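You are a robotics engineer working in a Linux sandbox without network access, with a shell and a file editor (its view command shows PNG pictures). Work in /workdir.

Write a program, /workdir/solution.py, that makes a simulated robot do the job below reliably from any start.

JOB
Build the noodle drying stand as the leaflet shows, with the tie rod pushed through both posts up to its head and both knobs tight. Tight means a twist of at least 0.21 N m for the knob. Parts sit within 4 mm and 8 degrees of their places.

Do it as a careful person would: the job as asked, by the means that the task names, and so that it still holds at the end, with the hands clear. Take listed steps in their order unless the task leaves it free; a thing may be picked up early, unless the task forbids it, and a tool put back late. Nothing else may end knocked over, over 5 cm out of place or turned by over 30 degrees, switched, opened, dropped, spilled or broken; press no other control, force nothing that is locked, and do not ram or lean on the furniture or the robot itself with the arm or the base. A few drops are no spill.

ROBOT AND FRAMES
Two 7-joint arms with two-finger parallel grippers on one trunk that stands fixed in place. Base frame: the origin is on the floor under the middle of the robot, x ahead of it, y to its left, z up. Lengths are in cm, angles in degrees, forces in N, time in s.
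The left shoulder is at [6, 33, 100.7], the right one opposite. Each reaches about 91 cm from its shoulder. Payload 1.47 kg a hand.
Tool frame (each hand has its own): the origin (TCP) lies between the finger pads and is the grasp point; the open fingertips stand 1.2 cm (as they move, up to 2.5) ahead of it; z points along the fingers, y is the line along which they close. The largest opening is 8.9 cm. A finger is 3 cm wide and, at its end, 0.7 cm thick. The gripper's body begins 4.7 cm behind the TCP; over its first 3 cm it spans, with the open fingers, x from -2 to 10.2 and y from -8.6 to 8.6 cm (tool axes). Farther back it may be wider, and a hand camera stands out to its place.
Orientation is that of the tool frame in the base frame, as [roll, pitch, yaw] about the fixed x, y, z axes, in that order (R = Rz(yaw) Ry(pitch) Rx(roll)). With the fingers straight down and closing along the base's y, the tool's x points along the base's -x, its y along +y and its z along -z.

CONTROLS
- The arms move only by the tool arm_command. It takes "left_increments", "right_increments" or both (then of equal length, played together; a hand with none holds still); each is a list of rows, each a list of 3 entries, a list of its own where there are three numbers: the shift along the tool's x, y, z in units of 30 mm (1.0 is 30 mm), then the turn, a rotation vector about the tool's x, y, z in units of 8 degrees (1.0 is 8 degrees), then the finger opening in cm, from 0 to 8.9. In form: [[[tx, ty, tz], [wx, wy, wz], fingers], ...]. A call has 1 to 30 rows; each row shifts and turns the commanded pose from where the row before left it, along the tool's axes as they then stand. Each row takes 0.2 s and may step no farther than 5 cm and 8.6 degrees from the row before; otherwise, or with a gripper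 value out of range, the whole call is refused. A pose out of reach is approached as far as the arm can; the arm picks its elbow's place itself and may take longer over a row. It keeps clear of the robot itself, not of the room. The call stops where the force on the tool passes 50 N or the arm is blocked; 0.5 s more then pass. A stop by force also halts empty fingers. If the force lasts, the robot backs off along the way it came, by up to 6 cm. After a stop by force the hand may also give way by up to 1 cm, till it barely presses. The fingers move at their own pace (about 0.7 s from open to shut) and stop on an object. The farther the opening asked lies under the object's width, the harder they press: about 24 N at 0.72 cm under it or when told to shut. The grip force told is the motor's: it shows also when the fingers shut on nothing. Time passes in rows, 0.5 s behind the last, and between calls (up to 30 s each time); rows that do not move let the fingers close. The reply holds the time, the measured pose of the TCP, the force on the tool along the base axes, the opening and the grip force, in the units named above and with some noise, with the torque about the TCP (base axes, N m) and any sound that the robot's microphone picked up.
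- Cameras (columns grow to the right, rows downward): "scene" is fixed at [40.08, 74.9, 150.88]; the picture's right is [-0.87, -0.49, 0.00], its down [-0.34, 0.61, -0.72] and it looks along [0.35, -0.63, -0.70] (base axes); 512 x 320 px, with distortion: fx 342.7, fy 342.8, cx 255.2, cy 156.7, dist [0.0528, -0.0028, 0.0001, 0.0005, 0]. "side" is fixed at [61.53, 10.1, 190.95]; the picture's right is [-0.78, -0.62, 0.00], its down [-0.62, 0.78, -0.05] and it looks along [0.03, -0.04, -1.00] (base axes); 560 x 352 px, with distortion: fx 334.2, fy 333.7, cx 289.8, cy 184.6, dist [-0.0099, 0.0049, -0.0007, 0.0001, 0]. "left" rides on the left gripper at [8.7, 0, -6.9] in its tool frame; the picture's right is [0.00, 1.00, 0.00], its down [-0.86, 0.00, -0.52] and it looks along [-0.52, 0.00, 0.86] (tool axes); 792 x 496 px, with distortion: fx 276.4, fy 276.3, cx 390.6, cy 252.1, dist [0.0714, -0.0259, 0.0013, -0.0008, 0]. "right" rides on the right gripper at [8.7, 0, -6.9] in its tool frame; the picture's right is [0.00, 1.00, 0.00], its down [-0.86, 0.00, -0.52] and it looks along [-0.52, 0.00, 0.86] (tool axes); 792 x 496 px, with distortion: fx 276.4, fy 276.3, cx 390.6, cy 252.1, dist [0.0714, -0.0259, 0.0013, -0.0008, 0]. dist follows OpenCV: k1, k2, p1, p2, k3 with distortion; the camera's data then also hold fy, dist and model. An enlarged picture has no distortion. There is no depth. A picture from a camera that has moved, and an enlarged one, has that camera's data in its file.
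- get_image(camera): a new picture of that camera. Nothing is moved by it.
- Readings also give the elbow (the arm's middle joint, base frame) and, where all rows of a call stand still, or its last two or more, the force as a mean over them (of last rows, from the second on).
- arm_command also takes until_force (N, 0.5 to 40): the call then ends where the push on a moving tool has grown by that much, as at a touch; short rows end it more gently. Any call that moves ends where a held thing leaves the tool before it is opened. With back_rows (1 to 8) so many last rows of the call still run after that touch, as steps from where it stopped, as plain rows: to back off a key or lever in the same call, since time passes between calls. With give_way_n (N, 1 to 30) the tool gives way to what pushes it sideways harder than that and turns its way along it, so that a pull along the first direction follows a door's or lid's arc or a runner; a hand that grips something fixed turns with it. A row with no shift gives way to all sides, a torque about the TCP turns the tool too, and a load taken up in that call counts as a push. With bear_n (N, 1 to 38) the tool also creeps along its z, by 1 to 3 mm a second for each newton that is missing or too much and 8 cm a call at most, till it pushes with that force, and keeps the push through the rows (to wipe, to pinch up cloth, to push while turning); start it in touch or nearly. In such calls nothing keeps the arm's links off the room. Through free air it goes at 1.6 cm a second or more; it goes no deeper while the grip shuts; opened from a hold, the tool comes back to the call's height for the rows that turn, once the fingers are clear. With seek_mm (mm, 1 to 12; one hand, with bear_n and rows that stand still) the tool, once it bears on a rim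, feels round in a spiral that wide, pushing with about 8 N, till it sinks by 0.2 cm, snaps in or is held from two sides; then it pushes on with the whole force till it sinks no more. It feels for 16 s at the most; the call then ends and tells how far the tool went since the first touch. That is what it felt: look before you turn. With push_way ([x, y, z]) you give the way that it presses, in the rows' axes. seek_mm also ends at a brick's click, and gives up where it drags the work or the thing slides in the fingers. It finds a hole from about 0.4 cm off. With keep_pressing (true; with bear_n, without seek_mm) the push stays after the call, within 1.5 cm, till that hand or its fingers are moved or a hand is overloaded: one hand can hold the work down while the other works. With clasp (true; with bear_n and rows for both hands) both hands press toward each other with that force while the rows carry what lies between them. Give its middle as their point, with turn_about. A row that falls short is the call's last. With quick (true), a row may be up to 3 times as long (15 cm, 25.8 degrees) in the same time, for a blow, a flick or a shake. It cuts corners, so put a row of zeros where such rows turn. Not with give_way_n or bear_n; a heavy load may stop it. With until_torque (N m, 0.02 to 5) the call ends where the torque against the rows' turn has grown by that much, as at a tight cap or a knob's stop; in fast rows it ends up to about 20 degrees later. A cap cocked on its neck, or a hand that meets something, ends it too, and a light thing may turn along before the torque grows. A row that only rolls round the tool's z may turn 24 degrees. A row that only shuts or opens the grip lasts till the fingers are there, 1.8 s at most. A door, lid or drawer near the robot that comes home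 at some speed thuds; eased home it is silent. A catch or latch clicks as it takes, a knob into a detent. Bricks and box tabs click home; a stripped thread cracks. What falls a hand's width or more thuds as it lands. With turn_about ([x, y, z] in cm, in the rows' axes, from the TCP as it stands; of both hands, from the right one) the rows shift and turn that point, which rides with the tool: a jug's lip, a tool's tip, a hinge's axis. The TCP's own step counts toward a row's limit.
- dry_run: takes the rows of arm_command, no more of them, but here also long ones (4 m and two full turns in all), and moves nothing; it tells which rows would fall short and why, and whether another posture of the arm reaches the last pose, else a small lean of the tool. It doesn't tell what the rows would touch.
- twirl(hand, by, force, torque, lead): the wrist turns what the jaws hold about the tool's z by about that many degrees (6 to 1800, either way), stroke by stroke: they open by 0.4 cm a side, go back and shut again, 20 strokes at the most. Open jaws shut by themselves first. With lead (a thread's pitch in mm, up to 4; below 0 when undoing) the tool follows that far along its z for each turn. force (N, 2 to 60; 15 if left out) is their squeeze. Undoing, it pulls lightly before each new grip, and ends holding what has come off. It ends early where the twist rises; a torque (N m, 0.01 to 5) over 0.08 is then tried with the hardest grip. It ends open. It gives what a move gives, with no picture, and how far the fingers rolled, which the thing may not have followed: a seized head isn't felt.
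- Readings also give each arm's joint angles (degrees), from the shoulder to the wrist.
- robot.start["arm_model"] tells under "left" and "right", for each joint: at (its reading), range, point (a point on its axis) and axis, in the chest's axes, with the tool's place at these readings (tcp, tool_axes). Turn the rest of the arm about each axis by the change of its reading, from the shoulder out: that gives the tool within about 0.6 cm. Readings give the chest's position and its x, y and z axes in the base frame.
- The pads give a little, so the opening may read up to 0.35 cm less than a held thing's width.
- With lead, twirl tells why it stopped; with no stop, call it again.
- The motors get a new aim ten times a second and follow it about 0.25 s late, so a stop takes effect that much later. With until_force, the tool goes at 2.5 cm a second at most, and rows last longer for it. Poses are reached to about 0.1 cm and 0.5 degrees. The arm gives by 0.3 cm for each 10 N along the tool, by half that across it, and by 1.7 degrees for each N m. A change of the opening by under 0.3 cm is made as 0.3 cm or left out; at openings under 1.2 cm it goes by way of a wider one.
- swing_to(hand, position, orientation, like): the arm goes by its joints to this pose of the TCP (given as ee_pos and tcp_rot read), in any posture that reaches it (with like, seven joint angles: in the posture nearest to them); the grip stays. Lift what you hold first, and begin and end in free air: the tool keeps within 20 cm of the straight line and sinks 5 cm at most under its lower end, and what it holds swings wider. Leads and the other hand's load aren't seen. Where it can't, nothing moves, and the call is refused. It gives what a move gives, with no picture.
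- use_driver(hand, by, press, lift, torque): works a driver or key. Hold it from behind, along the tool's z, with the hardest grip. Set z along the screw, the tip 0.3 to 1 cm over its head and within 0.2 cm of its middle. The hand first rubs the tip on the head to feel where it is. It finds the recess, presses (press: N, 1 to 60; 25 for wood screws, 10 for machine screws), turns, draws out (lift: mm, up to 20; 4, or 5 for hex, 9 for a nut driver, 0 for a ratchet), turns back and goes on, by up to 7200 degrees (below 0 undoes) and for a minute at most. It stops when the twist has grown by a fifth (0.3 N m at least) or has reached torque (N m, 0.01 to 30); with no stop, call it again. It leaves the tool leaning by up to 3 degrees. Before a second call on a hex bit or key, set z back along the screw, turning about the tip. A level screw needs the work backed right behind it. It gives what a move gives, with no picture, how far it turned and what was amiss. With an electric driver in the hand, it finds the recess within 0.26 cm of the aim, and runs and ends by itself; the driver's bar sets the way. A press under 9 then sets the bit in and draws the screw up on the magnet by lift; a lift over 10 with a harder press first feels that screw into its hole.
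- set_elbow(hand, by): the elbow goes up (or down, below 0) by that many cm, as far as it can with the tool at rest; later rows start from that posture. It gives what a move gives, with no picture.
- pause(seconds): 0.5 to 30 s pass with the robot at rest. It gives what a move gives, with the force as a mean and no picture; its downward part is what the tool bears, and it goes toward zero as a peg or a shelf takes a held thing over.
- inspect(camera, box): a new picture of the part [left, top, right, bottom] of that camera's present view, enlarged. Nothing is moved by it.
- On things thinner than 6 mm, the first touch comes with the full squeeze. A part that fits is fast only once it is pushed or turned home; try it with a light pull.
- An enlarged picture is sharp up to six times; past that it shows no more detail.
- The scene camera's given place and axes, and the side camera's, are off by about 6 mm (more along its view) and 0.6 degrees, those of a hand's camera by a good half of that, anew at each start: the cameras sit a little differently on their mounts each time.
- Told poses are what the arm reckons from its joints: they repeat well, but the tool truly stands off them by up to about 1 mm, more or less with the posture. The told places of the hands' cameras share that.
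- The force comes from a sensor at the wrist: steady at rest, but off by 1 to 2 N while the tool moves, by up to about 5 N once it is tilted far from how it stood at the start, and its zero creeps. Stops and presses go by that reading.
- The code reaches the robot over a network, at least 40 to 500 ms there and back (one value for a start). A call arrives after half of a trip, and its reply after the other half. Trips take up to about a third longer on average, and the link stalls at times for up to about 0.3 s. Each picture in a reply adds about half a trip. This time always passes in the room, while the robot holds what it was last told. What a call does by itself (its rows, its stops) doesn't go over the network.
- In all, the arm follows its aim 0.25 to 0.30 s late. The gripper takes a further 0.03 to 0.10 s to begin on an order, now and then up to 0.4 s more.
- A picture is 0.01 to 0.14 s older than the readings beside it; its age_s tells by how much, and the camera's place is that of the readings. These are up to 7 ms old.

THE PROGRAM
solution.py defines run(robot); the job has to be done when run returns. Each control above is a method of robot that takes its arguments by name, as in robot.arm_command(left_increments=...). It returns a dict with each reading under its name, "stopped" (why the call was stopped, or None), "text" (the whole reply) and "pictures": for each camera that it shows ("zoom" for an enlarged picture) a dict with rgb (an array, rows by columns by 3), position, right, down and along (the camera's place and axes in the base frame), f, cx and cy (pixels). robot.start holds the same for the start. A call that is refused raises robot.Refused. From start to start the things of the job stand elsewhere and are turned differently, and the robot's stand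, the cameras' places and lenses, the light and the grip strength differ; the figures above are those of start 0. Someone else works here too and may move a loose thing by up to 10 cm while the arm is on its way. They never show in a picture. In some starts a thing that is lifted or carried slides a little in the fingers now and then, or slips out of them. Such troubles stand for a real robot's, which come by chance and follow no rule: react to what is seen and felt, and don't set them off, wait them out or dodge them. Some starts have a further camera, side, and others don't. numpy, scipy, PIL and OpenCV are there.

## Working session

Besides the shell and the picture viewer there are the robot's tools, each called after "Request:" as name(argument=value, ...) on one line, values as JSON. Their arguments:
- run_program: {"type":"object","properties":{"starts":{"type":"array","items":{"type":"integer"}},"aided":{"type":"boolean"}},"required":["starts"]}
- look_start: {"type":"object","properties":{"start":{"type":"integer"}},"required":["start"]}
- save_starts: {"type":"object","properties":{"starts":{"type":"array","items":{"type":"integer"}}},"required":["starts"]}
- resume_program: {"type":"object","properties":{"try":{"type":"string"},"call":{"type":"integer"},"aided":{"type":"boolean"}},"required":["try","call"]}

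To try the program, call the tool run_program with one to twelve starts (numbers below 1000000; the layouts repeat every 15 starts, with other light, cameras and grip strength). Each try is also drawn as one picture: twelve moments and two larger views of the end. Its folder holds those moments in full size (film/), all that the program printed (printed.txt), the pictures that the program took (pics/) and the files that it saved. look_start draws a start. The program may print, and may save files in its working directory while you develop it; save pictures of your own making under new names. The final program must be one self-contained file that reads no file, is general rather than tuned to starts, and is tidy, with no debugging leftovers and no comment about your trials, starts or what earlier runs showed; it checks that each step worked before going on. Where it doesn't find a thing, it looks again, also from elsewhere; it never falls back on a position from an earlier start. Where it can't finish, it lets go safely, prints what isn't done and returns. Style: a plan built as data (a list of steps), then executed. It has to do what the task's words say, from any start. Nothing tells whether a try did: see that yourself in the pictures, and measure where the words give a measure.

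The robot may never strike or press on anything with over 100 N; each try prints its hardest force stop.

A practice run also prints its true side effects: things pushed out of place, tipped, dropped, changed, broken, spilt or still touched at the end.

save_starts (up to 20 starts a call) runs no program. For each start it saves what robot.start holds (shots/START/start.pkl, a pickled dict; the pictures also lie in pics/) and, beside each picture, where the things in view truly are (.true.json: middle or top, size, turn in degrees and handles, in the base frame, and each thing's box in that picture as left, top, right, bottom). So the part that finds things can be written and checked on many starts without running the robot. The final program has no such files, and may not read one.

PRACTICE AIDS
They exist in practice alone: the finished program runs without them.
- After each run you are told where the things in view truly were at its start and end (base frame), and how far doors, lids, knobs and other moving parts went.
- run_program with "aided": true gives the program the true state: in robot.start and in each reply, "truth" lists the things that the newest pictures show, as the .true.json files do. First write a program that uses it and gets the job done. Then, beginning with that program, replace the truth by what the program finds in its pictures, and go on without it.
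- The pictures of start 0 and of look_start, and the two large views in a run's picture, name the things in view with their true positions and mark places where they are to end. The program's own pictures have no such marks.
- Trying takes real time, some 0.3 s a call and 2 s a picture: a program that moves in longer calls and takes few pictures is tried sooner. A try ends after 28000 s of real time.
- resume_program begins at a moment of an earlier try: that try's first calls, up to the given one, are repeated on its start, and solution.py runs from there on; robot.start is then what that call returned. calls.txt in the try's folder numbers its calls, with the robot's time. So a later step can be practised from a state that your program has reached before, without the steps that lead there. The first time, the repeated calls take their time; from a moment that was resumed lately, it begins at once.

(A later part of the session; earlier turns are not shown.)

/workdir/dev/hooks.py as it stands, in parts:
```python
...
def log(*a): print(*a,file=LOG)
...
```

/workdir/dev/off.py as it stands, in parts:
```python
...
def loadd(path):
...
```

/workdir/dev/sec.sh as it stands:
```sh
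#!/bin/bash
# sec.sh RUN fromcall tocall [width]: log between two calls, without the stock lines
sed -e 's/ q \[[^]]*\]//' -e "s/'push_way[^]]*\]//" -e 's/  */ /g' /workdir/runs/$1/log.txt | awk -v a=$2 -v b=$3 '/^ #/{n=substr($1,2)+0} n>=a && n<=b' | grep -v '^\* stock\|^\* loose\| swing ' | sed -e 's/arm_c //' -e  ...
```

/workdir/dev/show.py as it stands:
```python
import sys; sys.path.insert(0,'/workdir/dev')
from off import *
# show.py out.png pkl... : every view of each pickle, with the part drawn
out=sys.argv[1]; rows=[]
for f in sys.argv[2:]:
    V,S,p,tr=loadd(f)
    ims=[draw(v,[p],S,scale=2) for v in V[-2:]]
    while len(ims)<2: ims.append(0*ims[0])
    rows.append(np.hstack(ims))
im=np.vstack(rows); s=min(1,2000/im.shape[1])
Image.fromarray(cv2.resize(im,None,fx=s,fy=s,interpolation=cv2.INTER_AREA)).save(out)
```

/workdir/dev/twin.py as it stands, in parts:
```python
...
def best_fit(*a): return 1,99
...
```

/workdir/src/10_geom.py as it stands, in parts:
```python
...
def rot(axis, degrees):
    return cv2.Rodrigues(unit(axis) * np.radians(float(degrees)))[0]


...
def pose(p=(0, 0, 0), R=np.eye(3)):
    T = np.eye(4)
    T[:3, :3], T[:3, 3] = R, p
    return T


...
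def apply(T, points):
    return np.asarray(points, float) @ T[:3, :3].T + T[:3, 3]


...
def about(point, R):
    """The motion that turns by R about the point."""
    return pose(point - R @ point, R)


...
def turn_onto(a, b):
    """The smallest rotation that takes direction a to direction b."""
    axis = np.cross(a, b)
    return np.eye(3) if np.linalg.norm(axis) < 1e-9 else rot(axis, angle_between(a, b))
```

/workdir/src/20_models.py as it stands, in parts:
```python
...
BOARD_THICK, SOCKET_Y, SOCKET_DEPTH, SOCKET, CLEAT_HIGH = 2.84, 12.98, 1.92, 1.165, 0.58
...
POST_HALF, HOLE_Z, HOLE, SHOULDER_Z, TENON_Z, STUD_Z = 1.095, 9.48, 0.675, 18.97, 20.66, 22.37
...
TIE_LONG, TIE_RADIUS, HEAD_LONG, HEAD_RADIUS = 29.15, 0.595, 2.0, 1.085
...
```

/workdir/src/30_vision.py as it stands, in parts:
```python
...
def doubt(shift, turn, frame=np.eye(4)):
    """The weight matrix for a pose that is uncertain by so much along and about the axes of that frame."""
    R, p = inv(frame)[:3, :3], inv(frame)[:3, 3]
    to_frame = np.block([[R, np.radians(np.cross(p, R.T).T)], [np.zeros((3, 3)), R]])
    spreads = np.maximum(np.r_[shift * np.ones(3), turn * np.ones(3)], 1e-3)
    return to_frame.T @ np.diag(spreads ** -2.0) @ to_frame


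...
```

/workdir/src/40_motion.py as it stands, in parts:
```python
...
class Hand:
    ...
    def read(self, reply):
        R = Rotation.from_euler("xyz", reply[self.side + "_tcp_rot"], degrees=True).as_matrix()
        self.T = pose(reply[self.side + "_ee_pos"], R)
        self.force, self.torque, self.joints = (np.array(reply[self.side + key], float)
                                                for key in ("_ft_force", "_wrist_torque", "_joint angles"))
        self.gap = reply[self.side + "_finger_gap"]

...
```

```bash
cd /workdir && for r in runs/04[3-7]*; do grep -B1 '^\* tie \[' $r/log.txt | grep -v '^--' | paste - - | sed -e 's/  */ /g; s/\* measure tie rod//; s/\[ /[/g; s/ \]/]/g' | sed -E 's/ \[[^]]*\] \| est-true//' | sed "s/^/${r:5:3}${r:14}/" ; done | cut -c1-170
```

```text
043162 0.82 131 [0.08 0.11 -0.01] tie rod yaw -3.0 tilt 97	* tie [1.87 0.53 14.25 2.08 -7.13 0.] hole [3.22 0.95 40.76]
044162 0.80 129 [0. 0.16 0.03] tie rod yaw -3.0 tilt 96	* tie [1.5 0.53 14.98 2. -6.15 -0.] hole [2.81 0.87 40.04]
044162 0.98 237 [0.11 0.3 -0.04] tie rod yaw 0.0 tilt 90	* tie [-0.03 0.07 28.24 0.18 0.35 0.] hole [-0.13 0.01 26.87]
045141 0.75 116 [-0.07 0. 0.12] tie rod yaw -8.0 tilt 97	* tie [1.63 0.9 14.66 2.95 -6.72 -0.] hole [3.13 1.18 40.46]
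045141 0.99 246 [0.02 0.17 0.1] tie rod yaw -4.0 tilt 90	* tie [-0.04 0.12 28.33 0.13 0.3 -0.] hole [-0.1 -0.06 26.9]
047165 0.83 116 [-0.14 -0.03 0.05] tie rod yaw 2.0 tilt 97	* tie [1.69 0.63 14.5 1.89 -6.72 0.] hole [3.06 0.71 40.51]
047165 0.98 229 [0.04 0.01 0.03] tie rod yaw 3.0 tilt 90	* tie [0.08 -0.01 28.27 -0.05 0.15 0.] hole [-0.15 -0.01 26.83]
047166 0.77 117 [-0.14 0.19 0.05] tie rod yaw -2.0 tilt 97	* tie [1.55 0.9 14.85 3.02 -6.4 0.] hole [2.95 1.22 40.19]
047166 0.96 217 [0.01 0.28 -0.03] tie rod yaw 2.0 tilt 90	* tie [0.08 0.02 28.22 0.08 0.09 -0.] hole [-0.12 0.02 26.93]
047167 0.80 130 [0.09 0.11 0.02] tie rod yaw 0.0 tilt 97	* tie [2.16 0.25 14.8 1.08 -8.32 0.] hole [3.7 0.51 40.23]
047167 0.98 233 [0.06 0.07 0.04] tie rod yaw 3.0 tilt 90	* tie [0.11 0.02 28.18 -0.06 -0.05 0.] hole [-0.09 -0.05 26.98]
047168 0.78 116 [-0.02 0.1 0.1] tie rod yaw 0.0 tilt 97	* tie [1.72 0.43 14.92 1.25 -7.26 -0.] hole [3.38 0.45 40.16]
047168 0.97 207 [0. 0.12 0.07] tie rod yaw 2.0 tilt 90	* tie [-0.13 0.13 28.23 0.31 0.63 -0.] hole [-0.16 0.02 26.97]
047169 0.80 143 [-0.04 -0.13 0.04] tie rod yaw -4.0 tilt 97	* tie [1.41 0.97 14.82 3.61 -5.65 -0.] hole [2.57 1.57 40.23]
047169 0.92 253 [0.08 1.18 0.11] tie rod yaw 0.0 tilt 90	* tie [-0.05 0.07 29.43 0.33 0.47 -0.] hole [-0.16 0.08 25.72]
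047170 0.85 139 [-0.11 0.25 0.13] tie rod yaw -1.0 tilt 97	* tie [1.6 0.8 15.17 2.53 -6.8 -0.] hole [3.14 0.97 39.88]
047170 0.95 238 [-0.05 0.77 0.06] tie rod yaw 2.0 tilt 90	* tie [0.05 0.06 28.9 0.16 0.25 0.] hole [-0.16 0.02 26.25]
047171 0.86 137 [-0.07 0.01 0.03] tie rod yaw -7.0 tilt 97	* tie [1.75 0.62 14.79 2.08 -7.27 0.] hole [3.36 0.84 40.18]
047171 0.98 238 [-0.05 0.23 0.05] tie rod yaw -4.0 tilt 90	* tie [-0.05 0.03 28.23 -0.04 0.22 0.] hole [-0.05 -0.05 26.89]
047172 0.84 148 [-0.08 0.05 0.11] tie rod yaw 2.0 tilt 97	* tie [1.74 0.67 14.58 1.97 -6.98 0.] hole [3.2 0.73 40.45]
047172 0.95 232 [0.02 0.15 0.12] tie rod yaw 4.0 tilt 90	* tie [-0.03 0.15 28.21 0.46 0.43 -0.] hole [-0.17 0.07 26.92]
047173 0.61 107 [0.14 0.25 -0.26] tie rod yaw -1.0 tilt 97	* tie [1.88 0.2 15.23 0.94 -6.51 0.] hole [2.67 0.46 39.96]
047173 0.90 209 [0.2 0.22 -0.36] tie rod yaw 1.0 tilt 90	* tie [0.14 -0.01 28.19 -0.06 0.03 0.] hole [-0.15 -0.01 27.01]
047174 0.72 135 [0.04 0.09 0.07] tie rod yaw -9.0 tilt 97	* tie [1.78 0.66 14.83 2.38 -7.12 0.] hole [3.22 1.01 40.13]
047174 0.54 142 [-1.62 0.95 1.35] tie rod yaw -9.0 tilt 82	* tie [0.1 -0.24 28.5 -5.28 -1.26 0.] hole [0.48 -2.21 26.5]
047174 0.66 209 [0.2 0.1 -0.] tie rod yaw -9.0 tilt 82	* tie [-0.62 0.24 27.93 2.05 9.88 -0.] hole [-4.06 0.73 26.87]
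047174 0.85 231 [-0.19 -0.98 0.1] tie rod yaw -4.0 tilt 90	* tie [-0.1 0.17 25.8 0.24 0.3 -0.] hole [-0.05 -0.05 29.32]
047174 0.84 240 [-0.1 -1.06 0.18] tie rod yaw -7.0 tilt 82	* tie [-0.81 -0.09 25.12 -0.39 8.01 0.] hole [-3.37 -0.12 29.82]
047174 0.96 255 [0.06 0.07 0.05] tie rod yaw -2.0 tilt 90	* tie [0.04 0.06 28.21 0.03 0.06 0.] hole [-0.07 -0.05 26.92]
047175 0.76 124 [-0.09 0.32 0.21] tie rod yaw -3.0 tilt 97	* tie [1.65 0.56 14.98 2.08 -6.62 -0.] hole [2.98 0.89 40.]
047175 0.93 225 [-0.07 0.25 0.05] tie rod yaw -1.0 tilt 90	* tie [-0.04 0.08 28.19 0.31 0.35 0.] hole [-0.13 0.06 26.91]
047176 0.79 134 [-0. 0.06 0.09] tie rod yaw -6.0 tilt 97	* tie [1.69 0.78 14.74 2.78 -6.69 0.] hole [3.03 1.18 40.3]
047176 0.91 226 [0.06 0.16 0.12] tie rod yaw -3.0 tilt 90	* tie [0.03 0.11 28.1 0.34 0.29 -0.] hole [-0.16 0.05 27.04]
```

```bash
cd /workdir && cat > dev/b_hang.py <<'EOF'
import sys; sys.path.insert(0,'/workdir/dev')
from off import *
import re
HOLE_HEIGHT=HOLE_Z-SOCKET_DEPTH
fs=[]
for r in sorted(glob.glob('/workdir/runs/0[34]*')):
    L=open(r+'/log.txt').read().split('\n') if os.path.exists(r+'/log.txt') else []
    n=0
    for i,l in enumerate(L):
        m=re.match(r'\s+#(\d+)',l)
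        if m: n=int(m.group(1))
        if l.startswith('* tie [') and 'tilt 97' not in L[i-1] and 'tilt 96' not in L[i-1] and ('tilt 90' not in L[i-1] or '047_start17' in r):
            f=f'{r}/dbg_{n+2:03d}_tierod.pkl'
            if os.path.exists(f): fs.append(f)
for f in fs:
    try: V,S,tie,tr=loadd(f)
    except Exception as e: continue
    B=S[0].T; pivot=apply(B,[0,-SOCKET_Y,HOLE_HEIGHT]); t=[x for x in tr if x['name']=='tie rod'][0]
    depth=(np.array(t['centre'])-pivot)@B[:3,1]+15.55+POST_HALF+0.5
    def at(dip,slew):
        way=B[:3,1]; level=pose(pivot+(depth-POST_HALF-TIE_LONG)*way,turn_onto(tie.T[:3,2],way)@tie.T[:3,:3])
        return about(pivot,rot(Z,slew)@rot(np.cross(Z,way),dip))@level
    hanging=lambda T: doubt([0.15,0.2,0.1],3,inv(T)@pose(pivot))
    out=[]
    for dips,slews in (((0,-7,7.5),(0,-2.5,2.5,-5,5)),((0,-7,8),(0,-1.3,1.3,-2.6,2.6,-4,4)),((0,-7,8),(0,-1,1,-2,2,-3,3,-4,4,-5,5))):
        t0=time.time(); best_fit(tie,[at(d,s) for d in dips for s in slews],hanging,V,S); s,c=best_fit(tie,[tie.T],hanging,V,S)
        out.append('%.2f %s %.0fs'%(s,(apply(tie.T,13.6*Z)-t['centre']).round(1),time.time()-t0))
    print(f[14:-11],t['yaw'],t['tilt'],' | '.join(out),flush=True)
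EOF
python3 dev/b_hang.py
```

```text
031_start1/dbg_138 3.0 91 0.91 [-0.2  0.1  0.1] 1s | 0.90 [-0.2  0.1  0.1] 2s | 0.90 [-0.2  0.1  0.1] 3s
032_start1/dbg_141 2.0 91 0.88 [-0.2  0.2  0.1] 1s | 0.88 [-0.2  0.2  0.1] 2s | 0.88 [-0.2  0.2  0.1] 3s
032_start5/dbg_164 2.0 91 0.92 [-0.2  0.1  0. ] 1s | 0.92 [-0.2  0.1  0. ] 2s | 0.92 [-0.2  0.1  0. ] 3s
033_start0/dbg_136 3.0 89 0.90 [-0.2  0.   0.1] 1s | 0.90 [-0.2  0.   0.1] 2s | 0.90 [-0.2  0.   0.1] 3s
033_start11/dbg_136 -2.0 89 0.87 [-0.2 -0.   0. ] 1s | 0.87 [-0.2 -0.   0. ] 2s | 0.87 [-0.2 -0.   0. ] 3s
033_start12/dbg_135 0.0 91 0.85 [-0.1  0.1  0.1] 2s | 0.85 [-0.1  0.1  0.1] 2s | 0.85 [-0.1  0.1  0.1] 2s
033_start4/dbg_171 -1.0 92 0.83 [-0.1  0.1  0.1] 1s | 0.80 [-0.2  0.1  0.1] 1s | 0.83 [-0.1  0.1  0.1] 2s
033_start4/dbg_208 3.0 84 0.49 [ 0.4  0.4 -0.3] 2s | 0.56 [-0.1 -0.3 -0.4] 2s | 0.63 [ 0.3 -0.2 -0.2] 3s
033_start6/dbg_146 -4.0 91 0.86 [-0.   0.1  0.2] 1s | 0.86 [-0.   0.1  0.2] 1s | 0.86 [-0.   0.1  0.2] 2s
033_start6/dbg_187 -2.0 83 0.49 [ 0.4  0.4 -0.2] 1s | 0.58 [-0.  -0.2 -0.3] 2s | 0.72 [ 0.3  0.  -0.1] 3s
033_start6/dbg_235 -2.0 83 0.77 [ 0.3  0.4 -0. ] 1s | 0.74 [ 0.4  0.3 -0.1] 2s | 0.73 [ 0.4  0.3 -0.1] 2s
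033_start6/dbg_279 -2.0 83 0.76 [ 0.2  0.4 -0. ] 1s | 0.75 [ 0.4  0.3 -0.1] 1s | 0.75 [ 0.4  0.3 -0.1] 2s
033_start6/dbg_323 -5.0 90 0.84 [0.1 0.5 0.1] 1s | 0.84 [0.1 0.5 0.1] 1s | 0.84 [0.1 0.5 0.1] 2s
033_start7/dbg_139 4.0 91 0.91 [-0.2  0.1  0.2] 1s | 0.91 [-0.2  0.1  0.2] 2s | 0.91 [-0.2  0.1  0.2] 3s
033_start8/dbg_232 1.0 92 0.79 [-0.1  0.   0.1] 1s | 0.79 [-0.1  0.   0.1] 2s | 0.79 [-0.1  0.   0.1] 3s
034_start102/dbg_144 -2.0 98 0.84 [-0.1  0.1  0. ] 1s | 0.85 [-0.1  0.1  0. ] 1s | 0.84 [-0.1  0.1  0. ] 2s
034_start104/dbg_136 -5.0 97 0.77 [-0.2  0.   0.1] 1s | 0.77 [-0.2  0.   0.1] 2s | 0.77 [-0.2  0.   0.1] 2s
034_start104/dbg_174 -2.0 85 0.61 [ 0.  -0.3 -0.4] 1s | 0.63 [ 0.2  0.3 -0.6] 1s | 0.63 [ 0.2  0.3 -0.6] 2s
034_start104/dbg_210 -2.0 85 0.58 [ 0.3 -0.3 -0.2] 1s | 0.59 [ 0.2  0.4 -0.6] 1s | 0.59 [ 0.2  0.4 -0.6] 2s
034_start104/dbg_248 -2.0 84 0.62 [-0.  -0.3 -0.4] 1s | 0.66 [ 0.1 -0.1 -0.5] 2s | 0.66 [ 0.1 -0.2 -0.5] 3s
035_start110/dbg_178 7.0 82 0.83 [-0.2  0.   0.1] 2s | 0.62 [-0.3 -0.  -0.3] 2s | 0.69 [ 0.1 -0.  -0.2] 2s
035_start110/dbg_217 8.0 82 0.68 [-0.3 -0.1 -0.3] 2s | 0.68 [-0.3 -0.1 -0.3] 2s | 0.68 [-0.3 -0.1 -0.3] 4s
035_start110/dbg_249 7.0 82 0.76 [ 0.2  0.1 -0.2] 2s | 0.76 [ 0.2  0.1 -0.2] 2s | 0.76 [ 0.2  0.1 -0.2] 3s
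035_start110/dbg_281 6.0 82 0.93 [-0.2  0.2  0. ] 2s | 0.57 [ 0.6  0.2 -0.4] 2s | 0.77 [ 0.2  0.1 -0.2] 2s
038_start125/dbg_142 1.0 98 0.85 [-0.3  0.   0. ] 1s | 0.85 [-0.3  0.   0. ] 2s | 0.83 [-0.3  0.   0. ] 2s
039_start141/dbg_199 -5.0 82 0.79 [-0.   0.3 -0.4] 2s | 0.92 [ 0.1  0.4 -0. ] 2s | 0.92 [ 0.1  0.4 -0. ] 3s
039_start141/dbg_231 -5.0 82 0.69 [-0.   0.3 -0.3] 1s | 0.91 [ 0.1  0.4 -0. ] 2s | 0.91 [ 0.1  0.4 -0. ] 2s
039_start141/dbg_263 -5.0 82 0.70 [-0.   0.3 -0.4] 1s | 0.87 [ 0.1  0.4 -0. ] 1s | 0.87 [ 0.1  0.4 -0. ] 3s
039_start141/dbg_295 -5.0 82 0.62 [ 0.1  0.4 -0.3] 1s | 0.83 [ 0.1  0.4 -0. ] 2s | 0.83 [ 0.1  0.4 -0. ] 2s
039_start141/dbg_329 -7.0 82 0.91 [0.1 0.  0. ] 1s | 0.50 [-0.5  0.5 -0. ] 1s | 0.91 [0.1 0.  0. ] 2s
041_start151/dbg_148 -2.0 98 0.75 [-0.1 -0.   0.1] 1s | 0.74 [-0.1 -0.   0.1] 1s | 0.75 [-0.1  0.   0.1] 2s
041_start162/dbg_197 -3.0 83 0.91 [ 0.1  0.4 -0.1] 1s | 0.78 [-0.1  0.3 -0.5] 1s | 0.78 [-0.1  0.3 -0.5] 2s
041_start162/dbg_225 -3.0 83 0.69 [-0.   0.3 -0.4] 1s | 0.71 [ 0.5  0.3 -0.4] 2s | 0.71 [-0.   0.3 -0.4] 2s
047_start170/dbg_168 2.0 90 0.95 [-0.1  0.8  0.1] 1s | 0.95 [-0.1  0.8  0.1] 1s | 0.95 [-0.1  0.8  0.1] 2s
047_start171/dbg_254 -4.0 90 0.98 [-0.   0.5  0. ] 1s | 0.98 [-0.   0.5  0. ] 1s | 0.98 [-0.   0.5  0. ] 2s
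047_start172/dbg_190 4.0 90 0.88 [-0.1  1.4  0.1] 1s | 0.88 [-0.1  1.4  0.1] 1s | 0.88 [-0.1  1.4  0.1] 2s
047_start173/dbg_228 1.0 90 0.94 [-0.1  0.5 -0.2] 1s | 0.94 [-0.1  0.5 -0.2] 1s | 0.94 [-0.1  0.5 -0.2] 2s
047_start174/dbg_172 -9.0 82 0.54 [-1.6  0.9  1.4] 1s | 0.86 [0.  0.1 0. ] 1s | 0.86 [0.  0.1 0. ] 2s
047_start174/dbg_200 -9.0 82 0.66 [ 0.2  0.1 -0. ] 1s | 0.90 [0.1 0.1 0.1] 2s | 0.90 [0.1 0.1 0.1] 2s
047_start174/dbg_248 -4.0 90 0.85 [-0.1  0.5  0.1] 1s | 0.85 [-0.1  0.5  0.1] 2s | 0.85 [-0.1  0.5  0.1] 3s
047_start174/dbg_307 -7.0 82 0.83 [ 0.   0.4 -0. ] 2s | 0.73 [-0.1  0.3 -0.4] 2s | 0.82 [ 0.   0.4 -0. ] 2s
047_start174/dbg_340 -2.0 90 0.94 [0.1 0.5 0. ] 1s | 0.94 [0.1 0.5 0. ] 1s | 0.94 [0.1 0.5 0. ] 2s
047_start175/dbg_180 -1.0 90 0.92 [-0.1  0.5  0. ] 1s | 0.92 [-0.1  0.5  0. ] 1s | 0.92 [-0.1  0.5  0. ] 2s
047_start176/dbg_169 -3.0 90 0.91 [0.1 0.5 0.1] 1s | 0.91 [0.1 0.5 0.1] 1s | 0.91 [0.1 0.5 0.1] 2s
```

```bash
cd /workdir && dev/sec.sh 047_start171 72 150 175 | grep -v '^\* board'; dev/sec.sh 047_start171 445 500 175 | grep -v '^\* board'
```

```text
 #74 167s r [63.83 15.47 108.04] f [0.5 0.3 -0.9] tq [0. -0.13 -0.05] gap 3.33 6 
 #76 173s l [69.07 28.74 108.1] f [-0.2 -0.5 0.1] tq [0.02 -0.02 0.04] gap 8.88 7 
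===== right post from call 77 t 176
 #79 182s l [57.2 3.67 85.44] f [0.2 -0.4 0.2] tq [-0.01 0.03 0.03] gap 8.88 6 
 #81 187s r [72.65 -34.41 84.93] f [0.7 0.2 0.] tq [-0.02 0.11 -0.01] gap 3.33 7 
* post 0.89 177 [0.03 -1.31 -2.6 0.31 0. 0.] | est-true [0. -0.01 0.07] post yaw -92.0 tilt 90
 #83 190s r [70.28 -27.76 81.02] f [0.7 0.5 0.1] tq [-0.07 0.11 0.] gap 3.33 3 
* post 0.91 380 [-0.03 -0.03 0. -0.06 -0. 0.] | est-true [0.01 -0.03 0.1] post yaw -92.0 tilt 90
 #85 191s r [70.33 -27.77 79.5] f [0.7 0.3 0.4] tq [-0.05 0.1 -0.01] gap 3.33 1 
 #86 193s r [70.33 -27.79 77.68] f [0.1 0.3 1.3] tq [-0.08 0.05 0.] gap 3.33 6 {'until_force': 5} ["stopped in row 6 (right hand): F
!!!!! trouble at call 86 the fingers met something on their way to the post | close_on:1306 < pick:1297 < stand_post:1508 < carry_out:1993
 #87 197s r [70.27 -27.76 83.67] f [0.5 0.5 -0.1] tq [-0.08 0.07 -0.01] gap 3.33 12 {'until_force': 8} 
 #88 199s r [66.26 -28. 108.03] f [0.4 0.3 -0.1] tq [-0.04 0.07 0.] gap 3.33 7 
 #90 203s l [57.18 3.72 108.16] f [0. -0.6 0.7] tq [0.03 0.03 0.07] gap 8.88 6 
 #91 206s l [42.05 38.11 109.99] f [0.1 -0.2 0.2] tq [0.01 0. 0.03] gap 8.88 10 
* views board | est-true [-0. 0.04 0.17] base board yaw -94.0 tilt 0
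===== right post from call 105 t 233
 #107 245s l [57.22 3.64 85.56] f [0. -0.4 0.4] tq [0.03 0.02 0.04] gap 8.88 6 
 #109 251s r [67.4 -35.53 85.13] f [0.3 0.3 -0.1] tq [-0.05 0.05 -0.01] gap 2.6 6 
* post 0.95 282 [0.11 -0.13 0.16 0.16 -0. 0.] | est-true [0.03 -0.06 0.06] post yaw -92.0 tilt 90
 #111 254s r [67.79 -27.85 80.91] f [0.4 0.6 -0.1] tq [-0.09 0.05 -0.01] gap 2.6 3 
* post 0.96 479 [0.04 0.02 -0.02 -0.01 0. 0.] | est-true [0.01 -0.04 0.02] post yaw -92.0 tilt 90
 #113 256s r [67.78 -27.77 79.42] f [0.6 0.5 -0.1] tq [-0.07 0.09 -0.02] gap 2.6 1 
 #114 258s r [67.82 -27.78 77.66] f [0.3 0.6 0.7] tq [-0.08 0.05 -0.01] gap 2.6 6 {'until_force': 5} ["stopped in row 6 (right hand): F
!!!!! trouble at call 114 the fingers met something on their way to the post | close_on:1306 < pick:1297 < stand_post:1508 < carry_out:1993
 #115 262s r [67.75 -27.83 83.69] f [0.4 0.5 -0.3] tq [-0.07 0.06 -0.01] gap 2.6 12 {'until_force': 8} 
 #116 265s r [65.83 -27.94 108.02] f [0.6 0.3 -0.1] tq [-0.04 0.07 -0.01] gap 2.6 7 
 #118 270s l [57.2 3.67 108.16] f [-0.2 -0.4 0.7] tq [0.04 0.01 0.07] gap 8.88 6 
* views board | est-true [0.02 0.07 0.18] base board yaw -94.0 tilt 0
===== right post from call 133 t 297
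* views board | est-true [-0.01 0.05 0.18] base board yaw -94.0 tilt 0
 #149 336s r [60.54 -35.32 85.27] f [0. 0.5 -0.5] tq [-0.05 -0.04 -0.05] gap 3.19 6 
* post 0.90 234 [0.01 -0.09 -0.01 -0.01 0. 0.] | est-true [-0.14 -0.01 0.1] post yaw -92.0 tilt 90
 #445 948s l [70.8 14.63 102.77] f [0.2 0.7 0.9] tq [-0.13 0.06 0.01] gap 4.12 2 
* bar 0.79 809 [-0.05 0.15 -0.02 -0.48 -0.04 -0.64] | est-true [-0. 0.02 0.06] notched bar yaw -97.0 tilt 0
* bar on board [-0.02 12.97 17.02 -0.52 0.06 -2.22]
* knob 0.80 224 [0.05 -0. -0.26 -0.01 0.01 0.] | est-true [0.04 0.03 0.08] knob yaw -30.0 tilt 0
* knob on bar [0.05 -0.01 0.04 -0.01 0.01 0.]
 #448 952s l [70.74 14.61 108.08] f [0.4 0.5 0.8] tq [-0.1 0.07 0.02] gap 4.12 2 
 #450 956s r [56.39 2.07 108.18] f [0.8 1.2 -0.4] tq [0. -0.03 -0.06] gap 3.44 3 
===== right knob on its stud from call 451 t 960
 #453 964s r [52.13 -0.48 85.36] f [0.6 1.4 -0.2] tq [-0.21 0.07 -0.06] gap 4.03 6 
* knob 0.88 122 [0.08 0.04 0. -0. 0. 1.5] | est-true [-0.01 -0.02 0.08] knob yaw -56.0 tilt 0
 #455 967s r [55.9 -7.66 81.32] f [0.7 1.2 0.3] tq [-0.18 0.1 -0.04] gap 4.03 3 
* knob 0.85 227 [0.02 0. -0.03 0. 0. -0.] | est-true [-0.01 -0.04 0.06] knob yaw -56.0 tilt 0
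 #457 969s r [55.85 -7.7 79.82] f [0.8 1.2 0.2] tq [-0.18 0.11 -0.04] gap 4.03 1 
 #458 971s r [55.91 -7.71 77.39] f [0.9 1. -0.2] tq [-0.14 0.1 -0.03] gap 4.03 6 {'until_force': 5} 
 #459 972s r [55.9 -7.71 77.37] f [0.9 1.3 0.1] tq [-0.2 0.12 -0.04] gap 3.0 1 
 #460 973s r [55.87 -7.72 81.38] f [0.8 1.1 0.] tq [-0.16 0.1 -0.04] gap 3.0 3 
!!!!! trouble at call 460 the right hand has no clear way to [69.3 -12. 103.3] | move:962 < start_knob:1844 < carry_out:1993
 #461 975s r [55.89 -7.66 80.09] f [0.9 1.2 0.1] tq [-0.19 0.13 -0.04] gap 3.0 3 
 #462 978s r [55.95 -7.68 77.37] f [0.7 0.9 0.5] tq [-0.15 0.12 -0.03] gap 3.0 11 {'until_force': 5} 
 #463 979s r [55.95 -7.68 77.37] f [0.9 1. -0.1] tq [-0.15 0.11 -0.03] gap 3.81 1 
 #464 982s r [55. -8.21 83.32] f [0.8 1.2 -0.4] tq [-0.17 0.09 -0.05] gap 3.81 13 {'until_force': 8} 
 #465 987s r [55. -8.28 108.1] f [0.6 0.9 -0.2] tq [-0.14 0.06 -0.04] gap 3.81 16 
* views board | est-true [-0. 0.04 0.17] base board yaw -94.0 tilt 0
===== right knob on its stud from call 480 t 1013
 #482 1022s r [52.27 -0.37 85.26] f [0.8 1.3 0.3] tq [-0.21 0.12 -0.04] gap 4.09 6 
* knob 0.91 128 [-0.03 0.02 0.13 0.23 2.42 0.01] | est-true [-0.03 0.08 0.21] knob yaw -56.0 tilt 0
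 #484 1025s r [55.84 -7.62 81.36] f [0.7 1.3 0.2] tq [-0.2 0.11 -0.03] gap 4.09 3 
* knob 0.80 216 [0.07 0.04 -0.15 0.85 -0.24 0.01] | est-true [-0. 0.02 0.06] knob yaw -56.0 tilt 0
 #486 1027s r [55.97 -7.66 79.76] f [0.5 1. 0.2] tq [-0.15 0.07 -0.04] gap 4.09 1 
 #487 1028s r [55.97 -7.65 77.29] f [0.8 1.5 0.5] tq [-0.23 0.12 -0.06] gap 4.09 5 {'until_force': 5} 
 #488 1030s r [55.94 -7.66 77.25] f [0.8 1.3 0.4] tq [-0.2 0.12 -0.04] gap 2.97 1 
 #489 1031s r [55.93 -7.69 81.25] f [0.9 1.4 0.] tq [-0.2 0.12 -0.05] gap 2.97 2 
 #490 1036s r [69.32 -12. 103.22] f [0.9 1.3 0.1] tq [-0.2 0.12 0.02] gap 2.97 20 
 #492 1043s l [54.57 1.52 99.82] f [0.6 0.3 0.7] tq [-0.01 0.08 -0.06] gap 4.12 3 
* bar 0.78 911 [0.07 0.01 -0.03 -0.27 0.08 0.05] | est-true [-0.01 -0.08 0.03] notched bar yaw -94.0 tilt 0
* bar on board [0.05 -13.02 16.96 0.31 0.06 -0.09]
 #495 1046s r [69.36 -11.98 101.28] f [1.1 1.4 0.2] tq [-0.24 0.15 0.02] gap 2.97 1 
* bar 0.75 904 [-0. 0. 0.02 -0.19 -0.04 0.01] | est-true [-0.01 -0.1 0.05] notched bar yaw -94.0 tilt 0
* bar on board [0.05 -13.01 16.98 0.12 0.02 -0.08]
* knob 0.83 148 [0.01 0.07 0.05 1.17 0.55 -0.01] | est-true [0.01 0.02 0.02] knob yaw -7.0 tilt 2
* aim error [-0.01 0.05 -0.01 1.13 0.32 -0.16]
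 #498 1049s r [69.37 -11.97 101.32] f [0.8 1.2 0.4] tq [-0.21 0.11 0.02] gap 2.97 1 
 #499 1051s r [69.38 -11.91 99.74] f [0.9 1.3 0.7] tq [-0.17 0.15 0.02] gap 2.97 9 {'until_force': 3} ["stopped in row 9 (right hand): F
* lowered to 0.04 [-0.03 0.06 0.04 0.24 0.1 -0.1]
 #500 1052s r [69.38 -11.91 99.74] f [0.9 1.2 0.7] tq [-0.17 0.16 0.03] gap 2.97 1 
```

```bash
cd /workdir && python3 dev/show.py /tmp/a.png runs/047_start171/dbg_084_post.pkl runs/047_start171/dbg_112_post.pkl; cat dev/replay.py; cat dev/twin.py; dev/sec.sh 047_start171 149 200 175 | grep -v '^\* board' | cut -c1-120
```

```text
"""Twin from a saved state: replay.py state.pkl [steps] [v]"""
import sys; args=sys.argv[1:]; sys.argv=['x']; __name__='m'
exec(open('/workdir/dev/twin.py').read())
def from_state(path):
    st=pickle.load(open(path,'rb')); r=Robot(0); r.start=dict(r.start); r.start['arm_model']=st['arm_model']; r.start['chest position']=st['chest']
    job=Job(r); parts=[]
    for n,T,h,key,seat in st['parts']:
        p=Part(n,KINDS[n].shape,T); parts.append(p); p.key=key; p.seat=seat; p.askew=False
    job.table=st['table']; job.board=parts[0]; job.built={k:parts[i] for k,i in st['built'].items()}; job.loose=[parts[i] for i in st['loose']]; job.done=set(st['done'])|({'still tied'} if 'upright' in st['done'] else set())
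    for h in job.rig.hands: h.T=h.command=home(h); h.opening=h.gap=st['hands'][h.side][2]
    return job
_go=Hand.go
def _g(self,*goals,**k):
    if self.load and len(args)>2: OUT.append(f'      carry {self.load.name} '+' '.join(str((g@self.load.T)[:3,3]) for g in goals))
    _go(self,*goals,**k)
Hand.go=_g
if args:
    job=from_state(args[0]); n=int(args[1]) if len(args)>1 else 99
    first=[i for i,s in enumerate(PLAN) if s[1] not in job.done][0]; PLAN[:]=PLAN[:first+n]; ATTEMPTS=1
    play(job,len(args)>2)
"""Kinematic dry run: planning only, with true poses plus noise."""
import sys,glob,pickle,json,os
for f in sorted(glob.glob('/workdir/src/*.py')): exec(compile(open(f).read(),f,'exec'))
np.set_printoptions(precision=1, suppress=True, linewidth=170)
src=open('/workdir/dev/off.py').read(); exec(src[src.index('def lying'):src.index('def flat_spread')])
OUT=[]
def note(*t):
    if t and isinstance(t[0],str) and t[0]=='step': OUT.append('== '+t[2])
    if t and isinstance(t[0],str) and t[0]=='trouble':
        import traceback
        OUT.append('!! '+str(t[1])+' '+' < '.join(f'{f.name}:{f.lineno}' for f in traceback.extract_tb(t[1].__traceback__)[::-1][:5]))
class Robot:
    class Refused(Exception): pass
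    def __init__(s,n): s.start=pickle.load(open(f'/workdir/shots/{n%15}/start.pkl','rb'))
def _play(self,rows,**o):
    T=self.command
    for shift,spin,_ in rows: T=T@twist(np.r_[np.multiply(shift,3),np.multiply(spin,8)]); self.trail.append(T)
    self.T=self.command=T
    self.gap=self.opening if self.opening>0 else (0 if sys._getframe(2).f_code.co_name in('hold_board','thread_tie_rod') and self.side=='left' or self.gap==0 else getattr(self,'next_width',0))
    if self.opening==0 and self.side=='left' and any(f.name=='hold_board' for f in __import__('traceback').extract_stack()): self.gap=0
    if self.opening==0 and any(f.name=='seat_tie_rod' for f in __import__('traceback').extract_stack()): self.gap=0
    if 'until_torque' in o: return 'stop'
def _swing(self,goal,nxt):
    q,ok=self.arm.posture(goal,nxt)
    if not ok: OUT.append(f'   uneasy {self.side} {nxt[:3,3]} {q}')
    self.T=self.command=goal
Hand.play=_play; Hand.swing=_swing; Rig.look=lambda s,h:None
_co=Job.close_on
def _close(self,t,out):
    t.hand.next_width=t.width; _co(self,t,out); t.hand.next_width=2*KNOB_RADIUS
    T=t.hand.T; OUT.append(f'   pick {t.hand.side} {t.part.name} at {T[:3,3]} z{T[:3,2]} y{T[:3,1]} play {(t.opening-t.width)/2:.2f}')
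Job.close_on=_close
_lg=Job.let_go
def _let(self,t,key,*a):
    T=t.hand.T; q,ok=t.hand.arm.posture(T,T); OUT.append(f'   drop {t.hand.side} at {T[:3,3]} z{T[:3,2]} x{T[:3,0]} {"" if ok else "UNEASY"}'); _lg(self,t,key,*a)
Job.let_go=_let
_feel=Hand.feel
def _f(self,goal,force,step=0.25):
    who=sys._getframe(1).f_code.co_name
    if who=='lower': goal=shifted(goal,0.5*Z)
    if who=='set_down': goal=shifted(goal,0.6*Z)
    if who=='seat_tie_rod' and self.side=='right': goal=shifted(self.T,0.3*Y)
    _feel(self,goal,force,step); return who in('hold_board','seat_tie_rod')
Hand.feel=_f
Workplace.measure=lambda *a,**k:None
Workplace.follow_stand=lambda *a,**k:None
Workplace.take_stock=lambda *a,**k:None
GAPS=itertools.cycle([1.5,0.0])
def head_gap(job,views):
    tie=job.built['tie rod']; tie.T=tie_rod_at(job,tie.T,TIE_LONG); return next(GAPS)
def spots_seen(*a): return 1
def best_fit(*a): return 1,99
OFF=itertools.cycle([0.3,0.0])
def end_shift(rod,*a): return next(OFF)
Workplace.still_there=lambda *a:True
def colour_map(views,*a):
    m=np.ones(((AREA[1]-AREA[0])/CELL).round().astype(int),np.float32)
    for p in JOB[0].scene:
        for c in ((apply(p.T,p.shape.points)[:,:2]-AREA[0])/CELL).astype(int): cv2.circle(m,(int(c[1]),int(c[0])),6 if p.name in('rod','pan','board') else 2,0,-1)
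        if p.name in('pan','board'): cv2.fillConvexPoly(m,cv2.convexHull(((apply(p.T,p.shape.points)[:,:2]-AREA[0])/CELL).astype(np.int32)[:,::-1].copy()),0)
    return m,None
JOB=[None]
def wring(job,end): return 1
def knob_height(job,end,views):
    job.built['knob',end].T=job.built['bar',end].T@pose(BAR_HIGH*Z); return 0
NAMES={'base board':'board','flour pan':'pan','notched bar':'bar','drying rod':'rod'}
def make(n,seed):
    rng=np.random.default_rng(seed); job=Job(Robot(n)); S=truth_scene(n)
    for p in S:
        p.name=NAMES.get(p.name,p.name); p.T=shifted(p.T,rng.normal(0,0.06,3)*[1,1,0.5]); p.home=p.T; p.askew=False
    job.board=[p for p in S if p.name=='board'][0]; job.loose=[p for p in S if p.name!='board']; job.done.add('survey')
    for h in job.rig.hands: h.T=h.command=home(h)
    return job
def play(job,verbose=False,tag=''):
    import io
    JOB[0]=job; OUT.clear(); t=time.time()
    with contextlib.redirect_stdout(io.StringIO()): carry_out(job)
    bad=[]
    for i,l in enumerate(OUT):
        if l.startswith('=='): step=l
        if l.startswith('!!') or 'uneasy' in l.lower() or 'play 0.20' in l: bad.append(step+' '+l)
    print(tag,'done' if 'clear' in job.done else 'FAILED','%.0fs'%(time.time()-t))
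    print('\n'.join(OUT) if verbose else '\n'.join(dict.fromkeys(bad)),flush=True)
if __name__=='__main__':
    for n in eval(sys.argv[1]): play(make(n,n),len(sys.argv)>2,n)
 #149 336s r [60.54 -35.32 85.27] f [0. 0.5 -0.5] tq [-0.05 -0.04 -0.05] gap 3.19 6 
* post 0.90 234 [0.01 -0.09 -0.01 -0.01 0. 0.] | est-true [-0.14 -0.01 0.1] post yaw -92.0 tilt 90
 #151 339s r [60.86 -27.48 81.25] f [0.5 0.7 -0.5] tq [-0.07 0. -0.08] gap 3.19 3 
* post 0.90 410 [-0.04 -0.02 -0.06 -0.01 0. 0.] | est-true [-0.2 -0.02 0.14] post yaw -92.0 tilt 90
 #153 341s r [60.82 -27.35 79.82] f [0.2 0.4 -0.3] tq [-0.05 -0.01 -0.05] gap 3.19 1 
 #154 342s r [60.86 -27.38 77.34] f [0.2 0.5 -0.3] tq [-0.05 -0.02 -0.06] gap 3.19 5 {'until_force': 5} 
 #155 344s r [60.85 -27.38 77.35] f [0.5 0.5 -0.2] tq [-0.06 -0.02 -0.06] gap 2.21 1 
 #156 345s r [60.81 -27.39 81.29] f [0.4 0.7 -0.9] tq [-0.07 0.05 -0.08] gap 2.21 3 
 #157 349s r [59.52 -51.99 80.44] f [0.2 0.5 -1.] tq [-0.04 0.03 -0.06] gap 2.21 16 
 #158 353s r [59.55 -52.05 77.35] f [0.3 0.3 -1.] tq [-0.02 0.02 -0.03] gap 2.21 16 {'until_force': 2} ["stopped in row 
 #159 354s r [59.47 -52.02 77.33] f [0.1 0.4 -0.1] tq [-0.04 0. -0.05] gap 3.19 1 
 #160 355s r [59.43 -51.97 81.28] f [0.3 0.5 -0.3] tq [-0.05 0. -0.06] gap 3.19 2 
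 #161 358s r [59.5 -52.01 108.04] f [0.2 0.4 -0.3] tq [-0.04 -0.01 -0.05] gap 3.19 7 
 #163 365s l [57.3 3.76 108.03] f [0. 0.3 0.9] tq [0.05 0.05 0.] gap 8.88 10 
 #164 368s l [57.38 3.63 85.64] f [0. -0.2 0.8] tq [0.06 0.04 0.04] gap 8.88 6 
 #166 374s r [68.75 -60.02 85.12] f [0.2 0.8 0.1] tq [-0.12 0.04 -0.01] gap 3.19 7 
* post 0.91 239 [0.21 0.08 0.07 0.35 -0.21 0.53] | est-true [-0.02 0.04 -0.01] post yaw -90.0 tilt 90
 #168 378s r [68.86 -52.14 80.88] f [0.3 0.8 0.5] tq [-0.13 0.05 -0.01] gap 3.19 3 
* post 0.92 439 [-0.13 -0.07 0.01 -0.17 0.27 0.17] | est-true [-0.01 -0. 0.06] post yaw -90.0 tilt 90
 #170 380s r [68.94 -52.18 79.42] f [0.5 0.8 0.3] tq [-0.12 0.06 0.] gap 3.19 1 
 #171 382s r [68.9 -52.06 77.04] f [0.4 0.9 0.1] tq [-0.12 0.05 -0.01] gap 3.19 5 {'until_force': 5} 
 #172 383s r [68.88 -52.07 76.94] f [0.4 0.6 0.1] tq [-0.11 -0.04 -0.01] gap 2.21 1 
 #173 384s r [68.8 -52.03 80.92] f [0.4 1. -0.8] tq [-0.15 0.04 -0.01] gap 2.21 2 
 #174 390s r [67.93 -10.93 92.56] f [0.2 0.7 -1.] tq [0. -0.04 -0.12] gap 2.21 21 
 #175 391s r [67.89 -10.95 90.33] f [0.1 0.9 -1.] tq [0. -0.03 -0.13] gap 2.21 1 
* post 0.87 251 [-0.02 0. -0.04 0.14 0.33 -0.09] | est-true [0.01 -0.02 -0.09] post yaw -95.0 tilt 0
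* aim error [0.11 -0.04 0.18 0.14 0.19 -0.27]
 #178 393s r [67.77 -10.85 90.23] f [0.3 1. -1.1] tq [0. -0.05 -0.16] gap 2.21 1 
 #179 396s r [67.79 -10.94 87.35] f [-1.6 0.1 5.7] tq [-0.02 0.12 -0.14] gap 2.21 13 {'until_force': 8} 
* lowered to -0.07 [0.07 -0.04 -0.07 0.08 -0.1 0.13]
 #180 398s r [67.8 -10.94 87.34] f [0.2 0.8 -0.4] tq [0. -0.06 -0.12] gap 3.33 1 
 #181 399s r [61.75 -10.47 86.87] f [0.5 0.8 -0.6] tq [0. -0.1 -0.13] gap 3.33 3 
 #182 400s r [61.87 -10.52 87.3] f [0.4 0.8 -0.5] tq [-0.01 -0.07 -0.12] gap 3.33 1 
* post 0.95 380 [-0.01 0. 0.01 -0.02 0.11 -1.04] | est-true [-0.1 -0.03 0.01] post yaw -94.0 tilt 0
* post lies [0.07 -0.04 -0.06] 0.90
 #185 406s r [61.88 -10.54 108.07] f [0.4 0.8 -0.6] tq [-0.01 -0.09 -0.14] gap 3.33 15 
 #187 412s l [57.43 3.66 108.13] f [-0.1 0.2 0.4] tq [0. 0. 0.] gap 8.88 6 
===== tie rod through the right post from call 188 t 415
 #190 421s l [55.14 -11.52 85.31] f [-0.3 0.4 0.7] tq [-0.06 0.06 -0.02] gap 8.88 6 
 #192 426s r [70.52 -51.93 85.82] f [0.2 0.5 -0.3] tq [-0.05 -0.02 -0.07] gap 2.41 6 
* tie rod 0.88 140 [-0. -0.23 0. -0.4 0.01 -0.] | est-true [0.02 -0.02 0.11] tie rod yaw -83.0 tilt 90
 #194 429s r [69.56 -44.24 81.79] f [0.5 0.9 -0.3] tq [-0.07 0.01 -0.08] gap 2.41 3 
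* tie rod 0.78 275 [-0. 0.01 -0.1 0.04 -0.04 0.] | est-true [-0.08 -0.04 0.12] tie rod yaw -83.0 tilt 90
 #196 431s r [69.53 -44.22 80.4] f [0.2 1.4 -0.4] tq [-0.11 -0.04 -0.15] gap 2.41 1 
 #197 434s r [69.47 -44.12 77.84] f [0.6 0.6 -0.2] tq [-0.06 0.03 -0.07] gap 2.41 6 {'until_force': 5} 
 #198 435s r [69.48 -44.14 77.82] f [0.3 0.7 -0.2] tq [-0.07 0.02 -0.1] gap 1.2 1 
 #199 436s r [69.44 -44.11 81.89] f [0.4 1. -1.5] tq [-0.09 0.02 -0.11] gap 1.2 2 
 #200 439s r [67.17 -34.79 86.12] f [0.4 0.7 -1.5] tq [-0.06 0.04 0.] gap 1.2 11 
```

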